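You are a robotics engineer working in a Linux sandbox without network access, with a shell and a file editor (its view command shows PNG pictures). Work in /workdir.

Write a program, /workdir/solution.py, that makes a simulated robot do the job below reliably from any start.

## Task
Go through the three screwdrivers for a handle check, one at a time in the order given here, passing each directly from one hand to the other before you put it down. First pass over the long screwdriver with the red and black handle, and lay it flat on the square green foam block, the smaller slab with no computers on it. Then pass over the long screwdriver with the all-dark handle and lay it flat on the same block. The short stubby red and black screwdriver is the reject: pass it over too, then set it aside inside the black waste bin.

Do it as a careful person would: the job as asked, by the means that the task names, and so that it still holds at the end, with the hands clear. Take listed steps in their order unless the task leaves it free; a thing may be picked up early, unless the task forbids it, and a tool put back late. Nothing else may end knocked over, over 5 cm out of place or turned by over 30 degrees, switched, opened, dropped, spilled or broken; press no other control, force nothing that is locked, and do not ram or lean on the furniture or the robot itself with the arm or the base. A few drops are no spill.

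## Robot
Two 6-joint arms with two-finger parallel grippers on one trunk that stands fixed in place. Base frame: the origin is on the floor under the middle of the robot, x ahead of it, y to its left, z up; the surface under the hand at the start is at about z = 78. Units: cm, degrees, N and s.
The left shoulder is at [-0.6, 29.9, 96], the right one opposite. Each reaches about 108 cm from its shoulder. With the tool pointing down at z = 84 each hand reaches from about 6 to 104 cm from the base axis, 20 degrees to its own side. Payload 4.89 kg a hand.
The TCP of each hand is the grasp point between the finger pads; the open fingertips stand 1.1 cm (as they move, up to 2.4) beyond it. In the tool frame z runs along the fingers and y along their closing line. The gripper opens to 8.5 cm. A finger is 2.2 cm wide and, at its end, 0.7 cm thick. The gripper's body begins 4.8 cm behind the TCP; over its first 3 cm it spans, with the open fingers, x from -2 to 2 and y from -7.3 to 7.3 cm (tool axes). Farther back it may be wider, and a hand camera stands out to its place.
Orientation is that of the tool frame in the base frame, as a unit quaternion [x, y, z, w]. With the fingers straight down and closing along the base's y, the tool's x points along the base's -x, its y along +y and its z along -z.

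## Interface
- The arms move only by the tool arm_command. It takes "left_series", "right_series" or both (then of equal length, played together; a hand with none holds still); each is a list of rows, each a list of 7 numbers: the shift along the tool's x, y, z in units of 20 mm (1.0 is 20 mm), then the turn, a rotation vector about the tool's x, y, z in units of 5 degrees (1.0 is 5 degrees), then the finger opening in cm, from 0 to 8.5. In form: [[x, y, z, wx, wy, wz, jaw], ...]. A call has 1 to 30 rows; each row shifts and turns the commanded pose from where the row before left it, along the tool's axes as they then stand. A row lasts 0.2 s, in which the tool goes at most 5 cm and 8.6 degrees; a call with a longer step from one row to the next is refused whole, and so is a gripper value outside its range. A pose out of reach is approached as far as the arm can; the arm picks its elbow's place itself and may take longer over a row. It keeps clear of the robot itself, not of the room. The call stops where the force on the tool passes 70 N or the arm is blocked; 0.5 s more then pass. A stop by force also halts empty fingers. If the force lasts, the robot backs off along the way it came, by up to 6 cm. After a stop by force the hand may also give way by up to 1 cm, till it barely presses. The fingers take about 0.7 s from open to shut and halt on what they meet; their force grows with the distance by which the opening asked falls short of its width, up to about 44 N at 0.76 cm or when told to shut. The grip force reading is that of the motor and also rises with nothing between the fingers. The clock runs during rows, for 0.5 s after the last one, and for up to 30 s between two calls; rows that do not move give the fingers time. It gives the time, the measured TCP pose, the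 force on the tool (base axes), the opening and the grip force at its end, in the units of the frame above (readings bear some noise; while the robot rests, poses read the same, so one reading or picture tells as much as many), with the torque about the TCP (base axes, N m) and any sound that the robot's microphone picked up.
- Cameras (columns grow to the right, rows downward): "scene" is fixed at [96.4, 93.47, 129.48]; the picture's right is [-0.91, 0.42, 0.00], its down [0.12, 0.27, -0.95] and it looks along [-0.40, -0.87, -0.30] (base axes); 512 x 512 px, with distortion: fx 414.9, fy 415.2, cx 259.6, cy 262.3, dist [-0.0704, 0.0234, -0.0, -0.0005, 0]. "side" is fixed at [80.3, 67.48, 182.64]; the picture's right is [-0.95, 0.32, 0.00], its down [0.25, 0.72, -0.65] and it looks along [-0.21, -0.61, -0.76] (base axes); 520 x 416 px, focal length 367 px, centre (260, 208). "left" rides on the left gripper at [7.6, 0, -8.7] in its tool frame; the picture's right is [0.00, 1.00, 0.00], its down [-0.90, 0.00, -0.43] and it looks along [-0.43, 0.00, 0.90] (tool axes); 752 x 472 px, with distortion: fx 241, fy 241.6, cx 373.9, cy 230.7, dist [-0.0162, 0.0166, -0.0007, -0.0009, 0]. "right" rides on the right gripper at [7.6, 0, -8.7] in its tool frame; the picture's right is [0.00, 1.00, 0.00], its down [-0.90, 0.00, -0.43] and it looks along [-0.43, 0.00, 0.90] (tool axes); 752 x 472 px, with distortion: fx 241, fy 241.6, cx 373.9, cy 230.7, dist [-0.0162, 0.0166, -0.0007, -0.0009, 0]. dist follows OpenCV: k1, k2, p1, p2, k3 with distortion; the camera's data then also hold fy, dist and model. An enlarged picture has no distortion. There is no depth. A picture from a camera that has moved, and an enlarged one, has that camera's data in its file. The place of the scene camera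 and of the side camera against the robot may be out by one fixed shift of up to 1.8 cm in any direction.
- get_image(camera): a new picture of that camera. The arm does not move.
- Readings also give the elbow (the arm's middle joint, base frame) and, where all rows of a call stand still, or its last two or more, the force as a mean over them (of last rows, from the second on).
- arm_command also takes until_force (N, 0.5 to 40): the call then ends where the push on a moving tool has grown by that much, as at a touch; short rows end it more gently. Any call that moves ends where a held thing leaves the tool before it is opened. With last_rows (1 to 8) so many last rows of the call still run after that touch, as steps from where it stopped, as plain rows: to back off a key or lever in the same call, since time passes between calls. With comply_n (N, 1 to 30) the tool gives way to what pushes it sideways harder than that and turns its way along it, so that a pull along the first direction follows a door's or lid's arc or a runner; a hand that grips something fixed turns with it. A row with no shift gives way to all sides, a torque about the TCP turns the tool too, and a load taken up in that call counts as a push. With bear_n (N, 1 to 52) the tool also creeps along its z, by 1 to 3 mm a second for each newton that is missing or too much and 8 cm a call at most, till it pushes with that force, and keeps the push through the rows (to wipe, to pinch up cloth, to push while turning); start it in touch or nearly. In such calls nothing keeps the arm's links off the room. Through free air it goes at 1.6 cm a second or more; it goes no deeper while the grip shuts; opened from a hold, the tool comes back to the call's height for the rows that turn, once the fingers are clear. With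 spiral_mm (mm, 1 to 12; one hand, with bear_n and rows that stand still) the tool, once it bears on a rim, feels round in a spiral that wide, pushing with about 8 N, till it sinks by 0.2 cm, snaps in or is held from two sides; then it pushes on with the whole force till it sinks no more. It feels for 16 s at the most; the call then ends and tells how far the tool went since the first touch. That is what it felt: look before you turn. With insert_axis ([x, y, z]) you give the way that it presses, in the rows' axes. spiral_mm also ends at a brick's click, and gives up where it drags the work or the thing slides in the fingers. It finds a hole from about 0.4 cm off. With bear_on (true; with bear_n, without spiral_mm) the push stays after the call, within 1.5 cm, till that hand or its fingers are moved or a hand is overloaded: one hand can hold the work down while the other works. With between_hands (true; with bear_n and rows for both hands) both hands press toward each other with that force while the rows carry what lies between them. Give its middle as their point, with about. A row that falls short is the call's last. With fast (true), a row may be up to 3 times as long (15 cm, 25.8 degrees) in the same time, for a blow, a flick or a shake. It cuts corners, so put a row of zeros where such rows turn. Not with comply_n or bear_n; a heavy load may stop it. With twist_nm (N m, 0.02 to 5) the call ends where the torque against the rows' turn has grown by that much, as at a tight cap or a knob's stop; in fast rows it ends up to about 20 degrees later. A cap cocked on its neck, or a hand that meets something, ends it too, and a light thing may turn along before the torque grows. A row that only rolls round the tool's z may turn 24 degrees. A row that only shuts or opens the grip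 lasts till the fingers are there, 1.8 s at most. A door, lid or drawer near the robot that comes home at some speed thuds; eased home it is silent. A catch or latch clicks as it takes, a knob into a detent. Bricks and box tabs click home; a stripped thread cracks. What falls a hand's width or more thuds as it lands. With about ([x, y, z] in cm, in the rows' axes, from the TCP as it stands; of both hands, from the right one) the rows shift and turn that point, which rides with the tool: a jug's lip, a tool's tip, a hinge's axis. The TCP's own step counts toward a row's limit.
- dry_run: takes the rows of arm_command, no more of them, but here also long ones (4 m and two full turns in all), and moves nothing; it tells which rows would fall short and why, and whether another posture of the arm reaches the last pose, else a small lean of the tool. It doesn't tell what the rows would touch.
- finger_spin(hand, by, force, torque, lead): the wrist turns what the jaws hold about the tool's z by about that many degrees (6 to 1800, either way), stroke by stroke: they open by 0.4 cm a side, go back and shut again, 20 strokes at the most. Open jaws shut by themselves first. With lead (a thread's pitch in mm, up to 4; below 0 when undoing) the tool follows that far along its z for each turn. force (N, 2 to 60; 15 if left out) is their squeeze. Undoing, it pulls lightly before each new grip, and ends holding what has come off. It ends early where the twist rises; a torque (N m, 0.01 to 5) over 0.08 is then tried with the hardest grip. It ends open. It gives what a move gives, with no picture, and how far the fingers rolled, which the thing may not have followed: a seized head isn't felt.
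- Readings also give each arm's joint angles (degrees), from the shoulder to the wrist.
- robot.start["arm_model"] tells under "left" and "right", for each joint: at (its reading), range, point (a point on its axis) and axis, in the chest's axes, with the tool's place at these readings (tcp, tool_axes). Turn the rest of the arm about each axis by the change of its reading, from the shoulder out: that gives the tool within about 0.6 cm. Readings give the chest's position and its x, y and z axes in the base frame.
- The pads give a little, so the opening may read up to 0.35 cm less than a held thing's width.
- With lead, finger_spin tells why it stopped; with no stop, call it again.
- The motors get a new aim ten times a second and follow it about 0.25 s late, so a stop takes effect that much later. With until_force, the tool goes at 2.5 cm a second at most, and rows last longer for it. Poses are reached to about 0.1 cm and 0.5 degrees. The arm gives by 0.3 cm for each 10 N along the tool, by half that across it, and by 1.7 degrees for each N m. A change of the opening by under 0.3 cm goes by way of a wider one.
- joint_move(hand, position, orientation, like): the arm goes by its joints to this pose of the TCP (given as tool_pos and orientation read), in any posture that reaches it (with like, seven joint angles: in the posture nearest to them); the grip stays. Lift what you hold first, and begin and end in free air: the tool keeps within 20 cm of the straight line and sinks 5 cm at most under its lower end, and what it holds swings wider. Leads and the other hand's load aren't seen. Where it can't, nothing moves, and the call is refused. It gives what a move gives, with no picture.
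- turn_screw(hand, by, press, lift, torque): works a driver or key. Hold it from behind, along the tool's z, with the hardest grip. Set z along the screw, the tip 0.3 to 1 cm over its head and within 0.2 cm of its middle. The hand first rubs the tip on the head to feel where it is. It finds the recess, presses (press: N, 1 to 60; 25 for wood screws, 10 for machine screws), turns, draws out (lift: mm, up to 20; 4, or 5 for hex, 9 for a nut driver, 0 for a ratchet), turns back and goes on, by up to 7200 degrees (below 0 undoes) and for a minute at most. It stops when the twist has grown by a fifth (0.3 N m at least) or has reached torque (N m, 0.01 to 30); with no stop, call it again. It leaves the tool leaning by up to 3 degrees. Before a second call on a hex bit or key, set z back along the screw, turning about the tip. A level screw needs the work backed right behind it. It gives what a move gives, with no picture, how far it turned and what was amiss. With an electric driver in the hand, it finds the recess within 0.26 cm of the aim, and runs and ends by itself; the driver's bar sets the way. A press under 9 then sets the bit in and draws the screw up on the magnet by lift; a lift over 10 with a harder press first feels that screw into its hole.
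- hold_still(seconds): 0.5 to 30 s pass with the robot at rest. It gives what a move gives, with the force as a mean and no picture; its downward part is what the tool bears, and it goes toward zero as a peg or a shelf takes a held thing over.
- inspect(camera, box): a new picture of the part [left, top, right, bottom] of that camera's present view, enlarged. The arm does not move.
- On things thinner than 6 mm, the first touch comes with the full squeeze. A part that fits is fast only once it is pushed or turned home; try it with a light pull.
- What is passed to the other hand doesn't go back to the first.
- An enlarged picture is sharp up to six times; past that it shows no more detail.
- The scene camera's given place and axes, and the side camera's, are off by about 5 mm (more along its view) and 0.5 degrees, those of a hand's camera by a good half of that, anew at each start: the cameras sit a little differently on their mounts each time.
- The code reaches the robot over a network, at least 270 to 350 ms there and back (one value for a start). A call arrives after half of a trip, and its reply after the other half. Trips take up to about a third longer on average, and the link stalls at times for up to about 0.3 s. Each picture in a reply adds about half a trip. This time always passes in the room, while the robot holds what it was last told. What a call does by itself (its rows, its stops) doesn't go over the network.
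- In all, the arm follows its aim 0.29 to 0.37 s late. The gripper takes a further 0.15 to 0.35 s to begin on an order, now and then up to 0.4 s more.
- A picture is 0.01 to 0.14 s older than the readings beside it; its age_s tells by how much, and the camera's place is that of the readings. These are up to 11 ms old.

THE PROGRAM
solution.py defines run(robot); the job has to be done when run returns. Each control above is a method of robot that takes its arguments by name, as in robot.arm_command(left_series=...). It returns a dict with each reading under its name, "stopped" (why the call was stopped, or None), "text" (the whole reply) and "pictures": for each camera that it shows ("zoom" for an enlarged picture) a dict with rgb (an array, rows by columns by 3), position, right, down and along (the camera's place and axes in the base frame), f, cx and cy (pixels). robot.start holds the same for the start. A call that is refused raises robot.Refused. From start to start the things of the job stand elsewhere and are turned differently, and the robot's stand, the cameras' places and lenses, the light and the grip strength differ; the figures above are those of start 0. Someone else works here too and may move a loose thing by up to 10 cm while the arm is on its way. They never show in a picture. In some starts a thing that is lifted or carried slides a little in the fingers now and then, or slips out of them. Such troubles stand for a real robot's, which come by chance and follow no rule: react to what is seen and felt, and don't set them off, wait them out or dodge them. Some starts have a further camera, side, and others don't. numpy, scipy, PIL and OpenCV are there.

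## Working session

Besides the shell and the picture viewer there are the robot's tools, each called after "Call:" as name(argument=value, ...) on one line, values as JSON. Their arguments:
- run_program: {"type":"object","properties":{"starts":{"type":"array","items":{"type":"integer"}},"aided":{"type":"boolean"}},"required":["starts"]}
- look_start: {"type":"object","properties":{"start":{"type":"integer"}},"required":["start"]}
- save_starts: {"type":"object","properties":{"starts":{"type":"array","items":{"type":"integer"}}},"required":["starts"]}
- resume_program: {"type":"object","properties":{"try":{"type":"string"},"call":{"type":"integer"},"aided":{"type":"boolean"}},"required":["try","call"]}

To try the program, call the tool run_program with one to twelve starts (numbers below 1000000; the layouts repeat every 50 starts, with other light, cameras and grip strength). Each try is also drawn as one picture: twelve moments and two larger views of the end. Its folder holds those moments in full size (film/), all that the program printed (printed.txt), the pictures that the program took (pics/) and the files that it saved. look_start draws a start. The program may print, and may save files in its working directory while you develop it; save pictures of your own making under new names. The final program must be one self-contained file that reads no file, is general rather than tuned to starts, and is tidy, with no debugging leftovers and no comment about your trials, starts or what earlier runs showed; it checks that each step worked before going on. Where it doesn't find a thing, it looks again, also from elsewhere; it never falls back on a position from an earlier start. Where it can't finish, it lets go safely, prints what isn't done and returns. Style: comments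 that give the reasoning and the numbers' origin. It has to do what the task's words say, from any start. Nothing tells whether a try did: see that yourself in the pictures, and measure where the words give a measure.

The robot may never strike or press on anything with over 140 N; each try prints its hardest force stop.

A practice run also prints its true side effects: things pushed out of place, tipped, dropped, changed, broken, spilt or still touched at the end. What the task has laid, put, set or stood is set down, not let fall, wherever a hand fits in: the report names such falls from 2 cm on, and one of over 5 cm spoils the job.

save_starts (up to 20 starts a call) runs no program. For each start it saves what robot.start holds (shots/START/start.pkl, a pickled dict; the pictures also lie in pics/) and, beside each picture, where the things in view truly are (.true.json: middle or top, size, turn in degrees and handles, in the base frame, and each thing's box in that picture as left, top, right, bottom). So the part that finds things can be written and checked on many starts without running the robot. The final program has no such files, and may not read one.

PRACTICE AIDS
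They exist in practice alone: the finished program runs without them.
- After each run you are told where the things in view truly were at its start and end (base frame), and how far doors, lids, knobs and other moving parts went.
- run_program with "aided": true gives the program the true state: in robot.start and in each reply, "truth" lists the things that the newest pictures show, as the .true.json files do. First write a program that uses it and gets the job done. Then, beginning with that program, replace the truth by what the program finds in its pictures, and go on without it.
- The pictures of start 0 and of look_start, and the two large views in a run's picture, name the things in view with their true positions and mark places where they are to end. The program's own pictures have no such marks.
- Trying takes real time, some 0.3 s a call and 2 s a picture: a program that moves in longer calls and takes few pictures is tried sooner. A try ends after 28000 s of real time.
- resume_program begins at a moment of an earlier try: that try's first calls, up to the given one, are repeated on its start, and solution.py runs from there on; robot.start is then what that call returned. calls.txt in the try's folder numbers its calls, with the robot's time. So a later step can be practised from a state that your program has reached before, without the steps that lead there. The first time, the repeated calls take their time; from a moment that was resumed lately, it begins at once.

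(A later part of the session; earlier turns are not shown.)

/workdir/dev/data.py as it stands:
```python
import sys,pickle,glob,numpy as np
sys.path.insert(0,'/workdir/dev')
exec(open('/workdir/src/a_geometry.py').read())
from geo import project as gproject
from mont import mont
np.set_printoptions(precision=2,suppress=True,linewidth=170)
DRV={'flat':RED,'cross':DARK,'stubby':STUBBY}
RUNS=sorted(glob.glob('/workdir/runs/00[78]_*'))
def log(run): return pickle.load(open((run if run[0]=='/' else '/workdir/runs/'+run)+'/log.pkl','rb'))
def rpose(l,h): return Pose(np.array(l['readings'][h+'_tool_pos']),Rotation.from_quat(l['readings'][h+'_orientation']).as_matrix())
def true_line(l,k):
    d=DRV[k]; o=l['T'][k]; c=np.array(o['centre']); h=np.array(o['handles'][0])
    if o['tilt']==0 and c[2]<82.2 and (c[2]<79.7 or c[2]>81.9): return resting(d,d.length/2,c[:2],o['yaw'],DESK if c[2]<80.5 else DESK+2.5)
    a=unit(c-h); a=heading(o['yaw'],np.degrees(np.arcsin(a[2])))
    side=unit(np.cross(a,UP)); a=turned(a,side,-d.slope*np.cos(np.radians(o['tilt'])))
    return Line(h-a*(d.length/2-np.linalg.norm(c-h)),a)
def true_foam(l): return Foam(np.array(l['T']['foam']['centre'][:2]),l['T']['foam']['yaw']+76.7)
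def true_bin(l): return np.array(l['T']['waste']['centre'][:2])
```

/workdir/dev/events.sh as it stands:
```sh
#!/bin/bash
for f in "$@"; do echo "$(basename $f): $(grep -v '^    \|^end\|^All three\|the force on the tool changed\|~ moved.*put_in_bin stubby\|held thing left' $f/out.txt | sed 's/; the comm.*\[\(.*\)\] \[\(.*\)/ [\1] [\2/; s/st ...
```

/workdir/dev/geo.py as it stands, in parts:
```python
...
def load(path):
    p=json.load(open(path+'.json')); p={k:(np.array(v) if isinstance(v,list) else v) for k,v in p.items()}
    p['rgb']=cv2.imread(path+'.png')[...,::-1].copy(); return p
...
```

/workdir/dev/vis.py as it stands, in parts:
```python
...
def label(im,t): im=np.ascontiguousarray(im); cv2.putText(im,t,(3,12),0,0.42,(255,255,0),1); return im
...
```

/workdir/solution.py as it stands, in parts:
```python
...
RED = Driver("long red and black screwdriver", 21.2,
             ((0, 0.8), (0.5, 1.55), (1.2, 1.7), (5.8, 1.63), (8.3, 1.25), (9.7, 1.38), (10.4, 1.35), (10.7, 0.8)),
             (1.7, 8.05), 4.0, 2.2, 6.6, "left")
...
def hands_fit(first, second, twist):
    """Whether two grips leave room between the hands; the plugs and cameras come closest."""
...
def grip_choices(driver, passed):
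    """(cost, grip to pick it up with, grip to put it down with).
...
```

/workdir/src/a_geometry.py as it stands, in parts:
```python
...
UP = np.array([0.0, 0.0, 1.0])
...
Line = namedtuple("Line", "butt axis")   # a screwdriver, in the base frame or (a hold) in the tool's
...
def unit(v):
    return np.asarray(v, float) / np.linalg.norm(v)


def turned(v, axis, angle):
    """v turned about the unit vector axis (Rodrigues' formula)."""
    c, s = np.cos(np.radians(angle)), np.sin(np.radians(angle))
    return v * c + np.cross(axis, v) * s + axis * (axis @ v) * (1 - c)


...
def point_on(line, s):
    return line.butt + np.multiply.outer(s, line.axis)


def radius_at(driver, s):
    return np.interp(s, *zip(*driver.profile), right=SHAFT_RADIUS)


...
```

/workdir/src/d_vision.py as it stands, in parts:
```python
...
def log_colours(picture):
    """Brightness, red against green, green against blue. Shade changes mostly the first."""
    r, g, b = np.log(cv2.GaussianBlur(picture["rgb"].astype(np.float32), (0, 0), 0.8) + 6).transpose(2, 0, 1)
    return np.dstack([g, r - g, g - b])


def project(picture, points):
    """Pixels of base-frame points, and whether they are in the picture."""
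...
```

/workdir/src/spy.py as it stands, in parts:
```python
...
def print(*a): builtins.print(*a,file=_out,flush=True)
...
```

```bash
cd /workdir && ls runs/014_start50 && grep -rl "lie flat" runs 2>/dev/null | head; dev/events.sh runs/014_start*; cat dev/vis.py; cat dev/fake.py
```

```text
calls.txt
film
film.png
log.pkl
out.txt
pics
printed.txt
solution.py
trace.pkl
014_start50: DROP flat 0 [55.1 41.3 89.3] yaw -52|RED: slip left hand|RED: the left hand met something|DROP cross 0 [ 59.9 -16.2  88.9] yaw -134|DARK: slip right hand|STUBBY: slip left hand|DROP stubby 1 [ 65.8 -11.4 105.9] yaw -47|STUBBY: slip right hand| ~219 cross [70.9, -3.0, 81.1] -79.0 168|
014_start54: DROP flat 1 [74.2 -3.2 89.2] yaw 165|RED: slip right hand|DROP cross 1 [72.5 -4.6 89.2] yaw 92|DARK: slip left hand|DROP stubby 1 [ 57.3  -1.7 106.8] yaw -47|STUBBY: slip right hand|STUBBY: slip right hand|
014_start56: DROP flat 0 [62.2 16.5 89.2] yaw 28|RED: slip left hand|DROP cross 1 [63.2  7.1 89.2] yaw -62|DARK: slip left hand|DROP stubby 0 [55.2  5.8 92.1] yaw -50|STUBBY: slip left hand|
014_start59: DROP flat 0 [61.  41.4 89.2] yaw -97|RED: slip left hand|DROP stubby 0 [ 47.3 -11.4  89.2] yaw -16|STUBBY: slip left hand|
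014_start60: DROP flat 0 [64.9 19.  89.2] yaw 21|RED: slip left hand|DROP cross 1 [69.2 -0.7 89. ] yaw -65|DARK: slip left hand|DROP stubby 0 [50.6  1.8 91.5] yaw -119|STUBBY: slip left hand|
014_start61: DROP flat 1 [70.6 -1.4 89.1] yaw -37|RED: slip right hand|RED: slip right hand|DROP cross 1 [68.6 -2.5 89.1] yaw 102|DARK: slip left hand|DROP stubby 0 [45.5 -6.  90.5] yaw -99|STUBBY: slip left hand|
014_start62: DROP flat 0 [55.9 16.9 88.8] yaw -73|RED: slip left hand| ~71 cross [58.6, -31.8, 79.5] 126.0 0|doubt 72 pick cross|DARK: it isn't where it was seen|DROP cross 1 [76.5  2.2 89.1] yaw 115|DARK: slip left hand|DARK: the left hand met something|DARK: the left hand met something|DROP stubby 1 [ 71.7  -9.4 109.5] yaw -48|STUBBY: slip right hand|
014_start63: DROP flat 0 [55.8  9.2 88.7] yaw -88|RED: slip left hand|DROP cross 1 [62.8 -4.  89.1] yaw 82|DARK: slip left hand|DROP stubby 0 [ 46.7 -11.8  90.2] yaw -146|STUBBY: slip left hand|
014_start64: DROP cross 0 [61.8 -6.5 89.2] yaw -94|DARK: slip right hand|DROP stubby 0 [ 54.8 -12.3  90. ] yaw -149|STUBBY: slip left hand|
014_start65: DROP flat 0 [57.8 16.9 89.2] yaw -20|RED: slip left hand|DROP cross 0 [ 53.  -19.8  89.7] yaw -126|DARK: slip right hand|DROP stubby 1 [ 57.5  -4.5 107.4] yaw -47|STUBBY: slip right hand|
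014_start73: DROP flat 0 [49.3 25.6 88.9] yaw -25|RED: slip left hand|RED: slip left hand|DROP cross 1 [57.5  3.9 89. ] yaw -61|DARK: slip left hand|STUBBY: slip left hand|doubt 170 pick stubby|DROP stubby 1 [ 59.5 -10.1 105.7] yaw -47|STUBBY: slip right hand|STUBBY: the right hand met something|
014_start83: DROP flat 0 [62.  11.3 89.3] yaw -90|RED: slip left hand|DROP cross 1 [66.6  3.3 89.2] yaw -99|DARK: slip left hand|DARK: the left hand met something|DARK: the left hand met something|DARK: the left hand met something|DARK: the left hand met something|DARK: the left hand met something|DARK: the left hand met something|DARK: the left hand met something|DARK: the left hand met something|DARK: the left hand met something|DARK: the left hand met something|DARK: the left hand met something|Not done: DARK, STUBBY, RED.|
from data import *
exec(open('/workdir/src/c_plan.py').read()); exec(open('/workdir/src/d_vision.py').read())
def woods(L):
    w={}
    for l in L:
        if l['call']=='get_image' and l['kw']['camera'] in('left','right') and l['kw']['camera'] not in w: w[l['kw']['camera']]=wood_colour(l['pic'])
    return w
def view(l,W):
    hands={}
    for h in('left','right'):
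        p=rpose(l,h); w=l['readings'][h+'_width']; hands[h]=(p,w,arm_balls(h,p,w))
    return View(l['pic'],W[l['kw']['camera']],l['kw']['camera'],hands)
def allrays(v):
    p=v.picture; g=np.dstack(np.meshgrid(np.arange(0,p['rgb'].shape[1],2.),np.arange(0,p['rgb'].shape[0],2.))).astype(np.float32)
    lens=np.array([[p["f"],0,p["cx"]],[0,p.get("fy",p["f"]),p["cy"]],[0,0,1]],float)
    flat=cv2.undistortPoints(g.reshape(-1,1,2),lens,np.array(p.get("dist",np.zeros(5)),float))[:,0]
    r=np.c_[flat,np.ones(len(flat))]@camera_axes(p).T; return r/np.linalg.norm(r,axis=1)[:,None],g.shape[:2]
def classpic(v,b=None):
    r,sh=allrays(v); hid=np.isfinite(v.blocked(r,b)).reshape(sh)
    c=v.colours[::2,::2]; im=np.dstack([c[...,0]+c[...,1]*0.9,c[...,2]+c[...,1]*0.9,c[...,1]*0.9])*255
    im[hid]=im[hid]*0.5+np.array([0,0,120]); return im.clip(0,255).astype(np.uint8)
def label(im,t): im=np.ascontiguousarray(im); cv2.putText(im,t,(3,12),0,0.42,(255,255,0),1); return im
def pick(L,tag,cam=None,i=0): return [l for l in L if l['tag']==tag and (cam is None or l['kw']['camera']==cam)][i]
def lineerr(a,b,s):
    d=point_on(a,s)-point_on(b,s); return np.array([d@b.axis,d@unit(np.cross(UP,b.axis)),d[2],(yaw_of(a.axis)-yaw_of(b.axis)+180)%360-180,np.degrees(np.arcsin(a.axis[2])-np.arcsin(b.axis[2]))])
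def overlay(v,d,line,size=330,margin=2.0,txt=''):
    sh=HandleShape(d,line,3,unit(np.cross(UP,line.axis))); B=sh.balls(np.zeros(5))
    c=(B[:,None,:3]+(B[:,None,3:]+margin)*np.vstack([np.eye(3),-np.eye(3)])).reshape(-1,3); px=project(v.picture,c)[0]
    m=(px.min(0)+px.max(0))/2; r=min(240,(px.max(0)-px.min(0)).max()/2)
    g=np.dstack(np.meshgrid(np.linspace(m[0]-r,m[0]+r,size),np.linspace(m[1]-r,m[1]+r,size))).astype(np.float32); p=v.picture
    lens=np.array([[p["f"],0,p["cx"]],[0,p.get("fy",p["f"]),p["cy"]],[0,0,1]],float)
    flat=cv2.undistortPoints(g.reshape(-1,1,2),lens,np.array(p.get("dist",np.zeros(5)),float))[:,0]
    rays=np.c_[flat,np.ones(len(flat))]@camera_axes(p).T; rays/=np.linalg.norm(rays,axis=1)[:,None]
    pt=sh.paint(np.zeros(5),v.origin,rays,0.01).reshape(size,size,2)
    im=(255*(cv2.remap(p['rgb'],g,None,cv2.INTER_CUBIC)/255.)**0.7).astype(np.uint8)
    for ch,col in((1,(0,255,255)),(0,(255,255,0))):
        cs,_=cv2.findContours((pt[...,ch]>0.5).astype(np.uint8),cv2.RETR_LIST,cv2.CHAIN_APPROX_NONE); cv2.drawContours(im,cs,-1,col,1)
    return label(im,txt)
"""Kinematic dry run of the job's planning, with the truth in place of vision."""
import sys,glob,json,pickle,time
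exec(open('/workdir/solution.py').read().split('\nimport json, time')[0])
np.set_printoptions(precision=1,suppress=True,linewidth=170)
KEY={RED:'flat',DARK:'cross',STUBBY:'stubby'}
def layout(s):
    T={o['name'].split()[0]:o for f in sorted(glob.glob(f'/workdir/shots/{s}/pics/*.true.json')) for o in (lambda j:j if isinstance(j,list) else j.get('things',j))(json.load(open(f))) if o['name'] in('foam block','waste bin') or o['name'].endswith(' screwdriver')}
    st=pickle.load(open(f'/workdir/shots/{s}/start.pkl','rb')); st={k:v for k,v in st.items() if k!='pictures'}
    return st,np.array(T['waste']['centre'][:2]),Foam(np.array(T['foam']['centre'][:2]),T['foam']['yaw']+76.7),{d:resting(d,d.length/2,T[k]['centre'][:2],T[k]['yaw'],DESK) for d,k in KEY.items()}
class Fake:
    Refused=ZeroDivisionError
    def __init__(s,st): s.start=dict(st,stopped=None); s.r=dict(s.start); s.path=[]
    def arm_command(s,until_force=None,**kw):
        (name,rows),=kw.items(); h=name.split('_')[0]; r=s.r=dict(s.r,stopped=None); H=s.job.hands
        p=np.array(r[h+'_tool_pos'],float); R=Rotation.from_quat(r[h+'_orientation']).as_matrix(); assert len(rows)<=30
        for row in rows:
            assert np.linalg.norm(row[:3])<=2.5 and np.linalg.norm(row[3:6])*5<=8.6
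            p=p+R@row[:3]*2; R=R@Rotation.from_rotvec(np.array(row[3:6])*5,degrees=True).as_matrix()
            P=Pose(p,R); B=arm_balls(h,P,r[h+'_width']); L=H.load[h]
            if L: ln=in_base(P,L[1]); LB=driver_balls(L[0],ln); B=None if B is None else np.vstack([B,LB])
            s.path.append((h,L and KEY[L[0]],L is not None and L[0] in s.job.passed,point_on(ln,4) if L else p,-9 if B is None else gap_to_bin(B,s.job.true_bin),0 if B is None else gap_between(B[6:],H.arm(OTHER[h])[6:])))
            if L and until_force and until_force<=5 and np.min(LB[:,2]-LB[:,3])<surface_at(s.job.true_foam,LB[3,:2])-0.2: r['stopped']='touch'; break
        r[h+'_tool_pos']=p; r[h+'_orientation']=Rotation.from_matrix(R).as_quat()
        if rows[-1][6]>0: r[h+'_width']=rows[-1][6]
        elif not H.load[h]: r[h+'_width']=s.thick
        return r
class FJob(Job):
    def __init__(s,n):
        st,s.true_bin,s.true_foam,s.T=layout(n); s.fake=Fake(st); Job.__init__(s,s.fake); s.fake.job=s; s.eyes.look=lambda *c:[None]*len(c); s.inbin=False
        H=s.hands; take,let=H.grasp,H.let_go
        def t(h,d,g,f): s.fake.thick=2*np.max(radius_at(d,held_at(g.hold)+np.array([-.8,.8]))); take(h,d,g,f); s.took.append((KEY[d],round(held_at(g.hold),1),round(np.degrees(np.arcsin(-g.hold.axis[2]))),int(np.sign(g.hold.axis[0]))))
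        def l(h,o):
            d,hold=H.load[h]; s.T[d]=in_base(H.pose(h),hold); s.inbin=d is STUBBY and not H.load[OTHER[h]]
            if s.inbin: B=driver_balls(d,s.T[d]); s.fall=np.min(B[:,2]-B[:,3])-BIN_FLOOR
            let(h,o)
        H.grasp,H.let_go=t,l; s.took=[]
        globals().update(still_there=lambda *a:True,fit_block=lambda *a:Fit(s.true_foam,1,1),red_in_bin=lambda *a:9*s.inbin)
    def locate_bin(s,v): s.bin=s.true_bin
    def locate_block(s,v): s.foam=s.true_foam
    def find(s,d): s.survey(OUTLOOKS[0]); s.lines[d]=s.T[d]
    def seen_again(s,h,d,w): return s.T[d]
    def check_hold(s,h,x): return s.hands.load[h][1]
    def report(s):
        P=s.fake.path; out='bin %.1f arms %.1f'%(min(p[4] for p in P),min(p[5] for p in P))
        for k in KEY.values():
            for ps in(False,True):
                Q=np.array([p[3] for p in P if p[1]==k and p[2]==ps])
                if len(Q): out+=' %s%d z%.0f x%.0f'%(k[0],ps,Q[:,2].max()-DESK,Q[:,0].min())
        return out
if __name__=='__main__':
    for n in range(int(sys.argv[1]),40,2):
        t=time.time(); j=FJob(n); ok=all(j.see_to(d) for d in KEY); print(n,ok,j.report(),'fall %.1f'%getattr(j,'fall',-9),'%.0fs'%(time.time()-t),*[t[1:] for t in j.took],flush=True)
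```

```bash
cd /workdir/dev && ls -la /tmp/holes.pkl; cat > t_hole3.py <<'EOF'
from vis import *
S=pickle.load(open('/tmp/holes.pkl','rb'))
def hole(pic,d,line):
    side=unit(np.cross(line.axis,UP)); top=np.cross(side,line.axis)
    s=np.arange(0.2,2.65,0.05); rolls=np.arange(-90,91,2.0)
    out=np.array([turned(top,line.axis,r) for r in rolls])
    P=point_on(line,s)[:,None]+radius_at(d,s)[:,None,None]*out
    px=project(pic,P)[0].astype(np.float32)
    t=cv2.remap(log_colours(pic),px,None,cv2.INTER_LINEAR); red=cv2.GaussianBlur(t[...,0]+t[...,1],(0,0),2)
    k=11
    ring=[red[k+a:red.shape[0]-k+a,k+b:red.shape[1]-k+b] for a,b in((k,0),(-k,0),(0,k),(0,-k))]
    sc=np.min(ring,axis=0)-red[k:-k,k:-k]
    i,j=np.unravel_index(np.argmax(sc),sc.shape)
    return sc[i,j],s[i+k],rolls[j+k]
rows=[]
for run,k,tilt,line,pic in sorted(S,key=lambda s:(s[1],s[2])):
    line=Line(**line); h=pic['position'][2]-line.butt[2]
    if h<16: continue
    rows.append((k,tilt,*hole(pic,DRV[k],line),run[:3]+run[-2:],h))
for k in('flat','cross'):
    z=np.array([r[2:5] for r in rows if r[0]==k and r[1]==0]); print(k,len(z),np.percentile(z,[0,5,10,50,90,95,100],axis=0).T.round(2))
for r in rows:
    if r[1]!=0 or abs(r[4])>25: print(r[0],r[1],'%.2f s%.2f phi %.0f'%r[2:5],r[5],'%.0f'%r[6])
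EOF
python t_hole3.py
```

```text
-rw-r--r-- 1 agent agent 203504398 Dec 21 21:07 /tmp/holes.pkl
flat 34 [[  0.     0.02   0.04   0.14   0.63   0.78   0.8 ]
 [  1.15   1.2    1.26   1.35   2.05   2.05   2.05]
 [-52.   -48.   -45.4  -10.    -6.    -5.3   -4.  ]]
cross 40 [[  0.09   0.34   0.49   1.01   1.68   1.79   1.99]
 [  0.85   0.95   1.09   1.45   1.85   1.9    2.05]
 [-64.   -16.1  -16.    -8.    -4.    -3.3   12.  ]]
cross 0 0.11 s0.95 phi -64 01022 18
cross 22 0.38 s1.40 phi 10 01020 22
cross 22 0.59 s1.25 phi 10 01027 18
cross 22 0.72 s1.15 phi 8 01028 17
cross 22 0.77 s1.15 phi 6 01028 17
cross 22 0.54 s1.20 phi 6 01462 23
cross 22 0.68 s1.15 phi 8 01462 23
cross 22 0.56 s1.50 phi 10 01462 23
cross 22 0.53 s1.40 phi 8 01463 22
cross 22 0.88 s1.65 phi 10 01465 18
cross 22 0.57 s1.55 phi 8 01473 23
cross 65 0.45 s1.40 phi 50 01454 24
cross 79 0.05 s2.05 phi 42 01460 21
cross 79 0.11 s2.00 phi -44 01483 22
cross 79 0.10 s2.05 phi 60 01483 22
cross 79 0.13 s0.75 phi -60 01483 22
cross 79 0.12 s2.00 phi -44 01483 22
cross 79 0.10 s2.00 phi 58 01483 22
cross 79 0.16 s0.75 phi -60 01483 22
cross 79 0.09 s0.95 phi 6 01483 22
cross 79 0.11 s0.90 phi 64 01483 22
cross 79 0.09 s0.75 phi -58 01483 22
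cross 79 0.11 s2.00 phi -44 01483 22
cross 79 0.08 s2.05 phi 62 01483 22
cross 101 0.09 s0.85 phi 62 01450 18
cross 137 0.36 s1.20 phi -44 01464 17
cross 158 0.64 s1.40 phi -24 01456 24
flat 0 0.05 s2.05 phi -42 01020 17
flat 0 0.07 s2.05 phi -40 01025 19
flat 0 0.07 s2.05 phi -46 01250 17
flat 0 0.05 s2.05 phi -44 01253 18
flat 0 0.06 s2.05 phi -42 01450 17
flat 0 0.09 s2.05 phi -52 01459 18
flat 0 0.04 s2.05 phi -40 01462 19
flat 0 0.04 s2.05 phi -40 01463 19
flat 0 0.02 s2.05 phi -42 01465 17
flat 0 0.04 s2.05 phi -40 01473 21
flat 0 0.00 s2.05 phi -48 01473 19
flat 0 0.06 s2.05 phi -48 01483 18
flat 22 0.35 s1.35 phi 10 01026 18
flat 22 0.22 s1.30 phi 12 01459 18
flat 22 0.90 s1.75 phi 8 01461 22
flat 22 0.07 s2.05 phi -36 01473 21
flat 65 0.09 s1.45 phi 46 01461 22
flat 79 0.14 s1.90 phi 6 01450 17
flat 79 0.09 s2.05 phi -68 01450 18
flat 79 -0.01 s1.85 phi 68 01456 18
flat 79 0.10 s1.95 phi 10 01483 18
flat 100 0.15 s1.05 phi -28 01454 17
flat 101 0.05 s2.05 phi 42 01462 19
flat 157 -0.03 s2.05 phi 38 01460 18
flat 173 0.00 s2.05 phi -38 01283 18
flat 173 0.00 s2.05 phi -42 01283 17
flat 173 -0.01 s1.15 phi -6 01283 18
flat 173 -0.01 s1.65 phi -2 01283 18
flat 173 -0.01 s1.15 phi -4 01283 18
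flat 173 -0.01 s1.70 phi -2 01283 18
flat 173 -0.01 s1.15 phi -6 01283 18
flat 173 0.07 s1.90 phi -26 01463 18
```

```bash
cd /workdir/dev && cat > t_hole4.py <<'EOF'
from vis import *
from PIL import Image
S=pickle.load(open('/tmp/holes.pkl','rb')); ims=[]; n=0
for run,k,tilt,line,pic in sorted(S,key=lambda s:(s[1],s[2]==0,s[2])):
    d=DRV[k]; line=Line(**line); h=pic['position'][2]-line.butt[2]
    if k!='flat' or h<16: continue
    side=unit(np.cross(line.axis,UP)); top=np.cross(side,line.axis)
    s=np.arange(-0.2,3.2,0.04); out=np.array([turned(top,line.axis,r) for r in np.arange(-90,91,1.5)])
    P=point_on(line,s)[:,None]+radius_at(d,np.maximum(s,0))[:,None,None]*out
    px=project(pic,P)[0].astype(np.float32); im=cv2.remap(pic['rgb'],px,None,cv2.INTER_LINEAR).astype(float)
    v=(pic['position']-point_on(line,1.4)); ang=np.degrees(np.arctan2(v@line.axis,v@top))
    im=(im*(130/np.median(im[15:,20:-20,0]))).clip(0,255).astype(np.uint8); ims.append(label(im,'%s %d v%.0f'%(run[-2:],tilt,ang)))
while len(ims)%10: ims.append(ims[0]*0)
Image.fromarray(np.vstack([np.hstack(ims[i:i+10]) for i in range(0,len(ims),10)])).save('m.png')
EOF
python t_hole4.py
```

```text
(no output)
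```

View /workdir/dev/m.png

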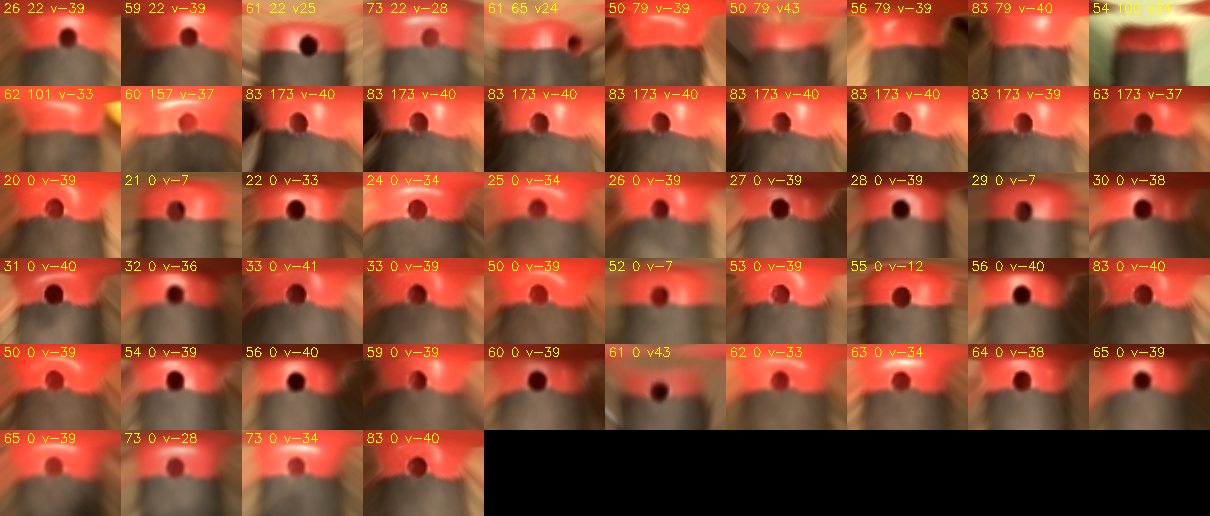

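```bash
cd /workdir/dev && cat > t_hole3.py <<'EOF'
from vis import *
S=pickle.load(open('/tmp/holes.pkl','rb'))
def hole(pic,d,line,w=0.5,kk=(10,9),sig=2):
    top=unit(np.cross(np.cross(line.axis,UP),line.axis))
    s=np.arange(0.4,1.9,0.05); rolls=np.arange(-84,85,2.0)
    out=np.array([turned(top,line.axis,r) for r in rolls])
    P=point_on(line,s)[:,None]+radius_at(d,s)[:,None,None]*out
    px=project(pic,P)[0].astype(np.float32)
    t=cv2.remap(log_colours(pic),px,None,cv2.INTER_LINEAR); L=cv2.GaussianBlur(t[...,0]+w*t[...,1],(0,0),sig)
    a,k=kk
    sc=np.min([L[:-a,k:-k],L[a:,:-2*k],L[a:,2*k:]],axis=0)-L[a:,k:-k]
    i,j=np.unravel_index(np.argmax(sc),sc.shape)
    return sc[i,j],s[i+a],rolls[j+k]
for w in(0,0.5,1):
  for kk in((10,9),(10,11),(8,9)):
    rows=[]
    for run,k,tilt,line,pic in sorted(S,key=lambda s:(s[1],s[2])):
        line=Line(**line); h=pic['position'][2]-line.butt[2]
        if h<16: continue
        rows.append((k,tilt,*hole(pic,DRV[k],line,w,kk),run[:3]+run[-2:],h))
    for k in('flat','cross'):
        pos=np.array([r[2:5] for r in rows if r[0]==k and not 50<r[1]<130]); neg=np.array([r[2:5] for r in rows if r[0]==k and 70<r[1]<110])
        print(w,kk,k,'pos',np.sort(pos[:,0])[:5].round(2),'neg',np.sort(neg[:,0])[-4:].round(2),'phi',np.sort(pos[:,2])[[0,1,2,-3,-2,-1]])
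EOF
python t_hole3.py
```

```text
0 (10, 9) flat pos [0.46 0.68 0.69 0.72 0.82] neg [0.17 0.17 0.17 0.26] phi [-12. -10. -10.  10.  10.  12.]
0 (10, 9) cross pos [0.1  0.13 0.13 0.32 0.41] neg [0.26 0.27 0.27 0.31] phi [-54. -50. -50.  10.  10.  10.]
0 (10, 11) flat pos [0.49 0.69 0.71 0.71 0.9 ] neg [0.17 0.17 0.19 0.3 ] phi [-12. -10. -10.  10.  12.  14.]
0 (10, 11) cross pos [0.12 0.14 0.15 0.35 0.41] neg [0.28 0.28 0.29 0.31] phi [-54. -50. -44.  10.  10.  10.]
0 (8, 9) flat pos [0.46 0.67 0.68 0.72 0.82] neg [0.16 0.16 0.17 0.26] phi [-10. -10. -10.  10.  10.  12.]
0 (8, 9) cross pos [0.08 0.1  0.13 0.32 0.38] neg [0.23 0.23 0.25 0.28] phi [-54. -46. -44.  10.  10.  10.]
0.5 (10, 9) flat pos [0.41 0.54 0.55 0.6  0.68] neg [0.14 0.17 0.18 0.22] phi [-10. -10. -10.  10.  10.  10.]
0.5 (10, 9) cross pos [0.1  0.12 0.13 0.32 0.39] neg [0.25 0.29 0.3  0.31] phi [-52. -48. -48.  10.  10.  10.]
0.5 (10, 11) flat pos [0.43 0.57 0.6  0.62 0.73] neg [0.13 0.16 0.16 0.3 ] phi [-12. -10. -10.  10.  10.  12.]
0.5 (10, 11) cross pos [0.11 0.14 0.14 0.35 0.39] neg [0.27 0.3  0.31 0.33] phi [-52. -50. -44.  10.  10.  10.]
0.5 (8, 9) flat pos [0.41 0.53 0.55 0.6  0.68] neg [0.14 0.17 0.18 0.22] phi [-12. -10. -10.  10.  10.  10.]
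0.5 (8, 9) cross pos [0.08 0.1  0.12 0.32 0.35] neg [0.23 0.25 0.26 0.27] phi [-52. -44. -34.  10.  10.  38.]
1 (10, 9) flat pos [0.35 0.39 0.43 0.45 0.48] neg [0.13 0.16 0.18 0.18] phi [-12. -12. -10.  10.  10.  10.]
1 (10, 9) cross pos [0.1  0.11 0.13 0.32 0.35] neg [0.23 0.3  0.31 0.32] phi [-50. -46. -44.  10.  10.  12.]
1 (10, 11) flat pos [0.38 0.43 0.49 0.51 0.54] neg [0.08 0.18 0.19 0.26] phi [-12. -12. -12.  10.  10.  12.]
1 (10, 11) cross pos [0.12 0.13 0.14 0.35 0.36] neg [0.27 0.33 0.33 0.35] phi [-52. -50. -44.  10.  10.  10.]
1 (8, 9) flat pos [0.35 0.39 0.43 0.45 0.47] neg [0.13 0.16 0.18 0.18] phi [-12. -12. -10.  10.  10.  10.]
1 (8, 9) cross pos [0.09 0.11 0.12 0.32 0.32] neg [0.22 0.25 0.26 0.28] phi [-52. -44. -32.  10.  12.  38.]
```

```bash
cd /workdir/dev && cat > t_hole4.py <<'EOF'
from vis import *
from PIL import Image
src=open('t_hole3.py').read(); exec(src[:src.index('for w in')]); ims=[]
for run,k,tilt,line,pic in sorted(S,key=lambda s:(s[1],s[2]==0,s[2])):
    d=DRV[k]; line=Line(**line); h=pic['position'][2]-line.butt[2]
    if k!='cross' or h<16: continue
    side=unit(np.cross(line.axis,UP)); top=np.cross(side,line.axis)
    s=np.arange(-0.2,3.2,0.04); out=np.array([turned(top,line.axis,r) for r in np.arange(-90,91,1.5)])
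    P=point_on(line,s)[:,None]+radius_at(d,np.maximum(s,0))[:,None,None]*out
    px=project(pic,P)[0].astype(np.float32); im=cv2.remap(pic['rgb'],px,None,cv2.INTER_LINEAR).astype(float)
    sc=hole(pic,d,line,0,(10,9))
    im=(im*(130/np.median(im[15:,20:-20,0]))).clip(0,255).astype(np.uint8); ims.append(label(im,'%d %.2f %.0f'%(tilt,sc[0],sc[2])))
while len(ims)%10: ims.append(ims[0]*0)
Image.fromarray(np.vstack([np.hstack(ims[i:i+10]) for i in range(0,len(ims),10)])).save('m.png')
EOF
python t_hole4.py
```

```text
(no output)
```

View /workdir/dev/m.png

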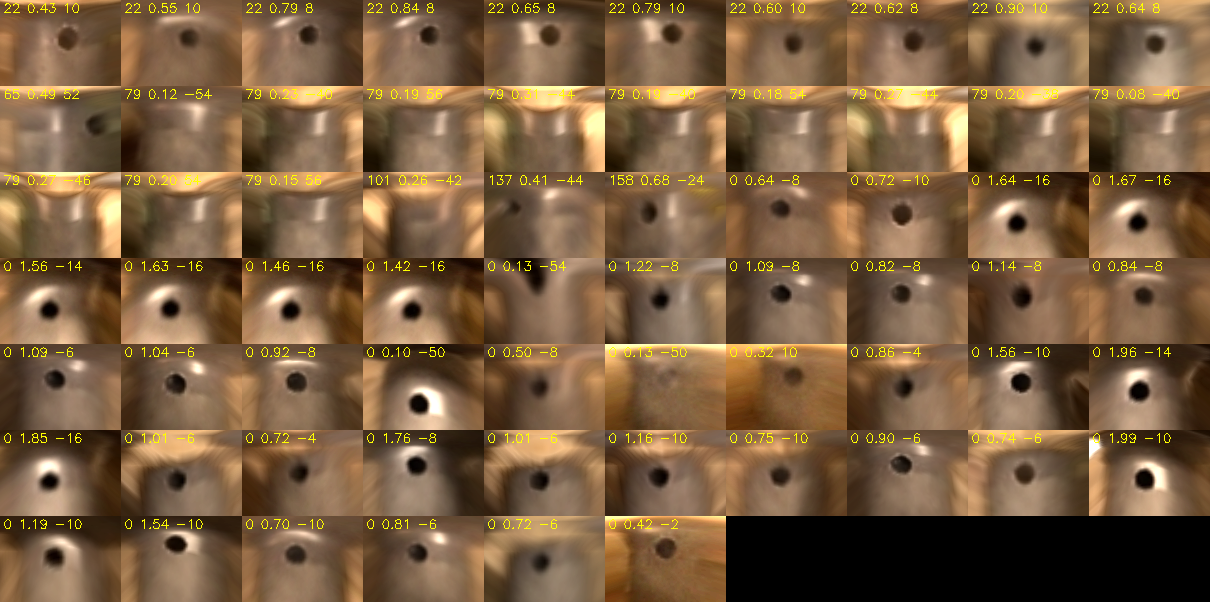

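```bash
cd /workdir && cp -r src /tmp/src_before_twist && cat > dev/t_fit.py <<'EOF'
exec(open('/workdir/solution.py').read().split('\nimport json, time')[0])
ch=sorted(grip_choices(RED,False),key=lambda c:c[0])
print(len(ch))
for c,a,b in ch[:24]:
    print('%.1f'%c,tuple(a),tuple(b),[int(hands_fit(a,b,t)) for t in (0,20,30,40,50,60,70,80,90,110,130)])
print([sum(hands_fit(a,b,t) for c,a,b in ch) for t in (0,20,30,40,50,60,70,80,90,110,130)])
EOF
python dev/t_fit.py
```

```text
87
2.5 (2.2, np.float64(-32.0), -1) (6.6, np.float64(24.0), 1) [1, 1, 1, 1, 1, 1, 1, 1, 1, 1, 1]
2.7 (2.2, np.float64(-24.0), -1) (6.6, np.float64(32.0), 1) [1, 1, 1, 1, 1, 1, 1, 1, 1, 1, 1]
2.7 (2.2, np.float64(-40.0), -1) (6.6, np.float64(16.0), 1) [1, 1, 1, 1, 1, 1, 1, 1, 1, 1, 1]
3.3 (2.2, np.float64(-16.0), -1) (6.6, np.float64(40.0), 1) [1, 1, 1, 1, 1, 1, 1, 1, 1, 1, 1]
3.3 (2.2, np.float64(-48.0), -1) (6.6, np.float64(8.0), 1) [1, 1, 1, 1, 1, 1, 1, 1, 1, 1, 1]
3.3 (2.2, np.float64(-32.0), -1) (6.6, np.float64(32.0), 1) [1, 1, 1, 1, 1, 1, 1, 1, 1, 1, 1]
3.3 (2.2, np.float64(-40.0), -1) (6.6, np.float64(24.0), 1) [1, 1, 1, 1, 1, 1, 1, 1, 1, 1, 1]
3.7 (2.2, np.float64(-24.0), -1) (6.6, np.float64(40.0), 1) [1, 1, 1, 1, 1, 1, 1, 1, 1, 1, 1]
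3.7 (2.2, np.float64(-48.0), -1) (6.6, np.float64(16.0), 1) [1, 1, 1, 1, 1, 1, 1, 1, 1, 1, 1]
4.1 (2.2, np.float64(-40.0), 1) (6.6, np.float64(32.0), 1) [1, 1, 1, 1, 1, 1, 1, 1, 1, 1, 1]
4.1 (2.2, np.float64(-40.0), -1) (6.6, np.float64(32.0), 1) [1, 1, 1, 1, 1, 1, 1, 1, 1, 1, 1]
4.1 (2.2, np.float64(-40.0), -1) (6.6, np.float64(32.0), -1) [1, 1, 1, 1, 1, 1, 1, 1, 1, 1, 1]
4.4 (2.2, np.float64(-32.0), 1) (6.6, np.float64(40.0), 1) [1, 1, 1, 1, 1, 1, 1, 1, 1, 1, 1]
4.4 (2.2, np.float64(-32.0), -1) (6.6, np.float64(40.0), 1) [1, 1, 1, 1, 1, 1, 1, 1, 1, 1, 1]
4.4 (2.2, np.float64(-32.0), -1) (6.6, np.float64(40.0), -1) [1, 1, 1, 1, 1, 1, 1, 1, 1, 1, 1]
4.4 (2.2, np.float64(-48.0), 1) (6.6, np.float64(24.0), 1) [1, 1, 1, 1, 1, 1, 1, 1, 1, 1, 1]
4.4 (2.2, np.float64(-48.0), -1) (6.6, np.float64(24.0), 1) [1, 1, 1, 1, 1, 1, 1, 1, 1, 1, 1]
4.4 (2.2, np.float64(-48.0), -1) (6.6, np.float64(24.0), -1) [1, 1, 1, 1, 1, 1, 1, 1, 1, 1, 1]
5.2 (2.2, np.float64(-40.0), 1) (6.6, np.float64(40.0), 1) [1, 1, 1, 1, 1, 1, 1, 1, 1, 1, 1]
5.2 (2.2, np.float64(-40.0), -1) (6.6, np.float64(40.0), 1) [1, 1, 1, 1, 1, 1, 1, 1, 1, 1, 1]
5.2 (2.2, np.float64(-40.0), -1) (6.6, np.float64(40.0), -1) [1, 1, 1, 1, 1, 1, 1, 1, 1, 1, 1]
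5.2 (2.2, np.float64(-48.0), 1) (6.6, np.float64(32.0), 1) [1, 1, 1, 1, 1, 1, 1, 1, 1, 1, 1]
5.2 (2.2, np.float64(-48.0), -1) (6.6, np.float64(32.0), 1) [1, 1, 1, 1, 1, 1, 1, 1, 1, 1, 1]
5.2 (2.2, np.float64(-48.0), -1) (6.6, np.float64(32.0), -1) [1, 1, 1, 1, 1, 1, 1, 1, 1, 1, 1]
[np.int64(87), np.int64(87), np.int64(87), np.int64(87), np.int64(87), np.int64(87), np.int64(87), np.int64(87), np.int64(87), np.int64(87), np.int64(87)]
```

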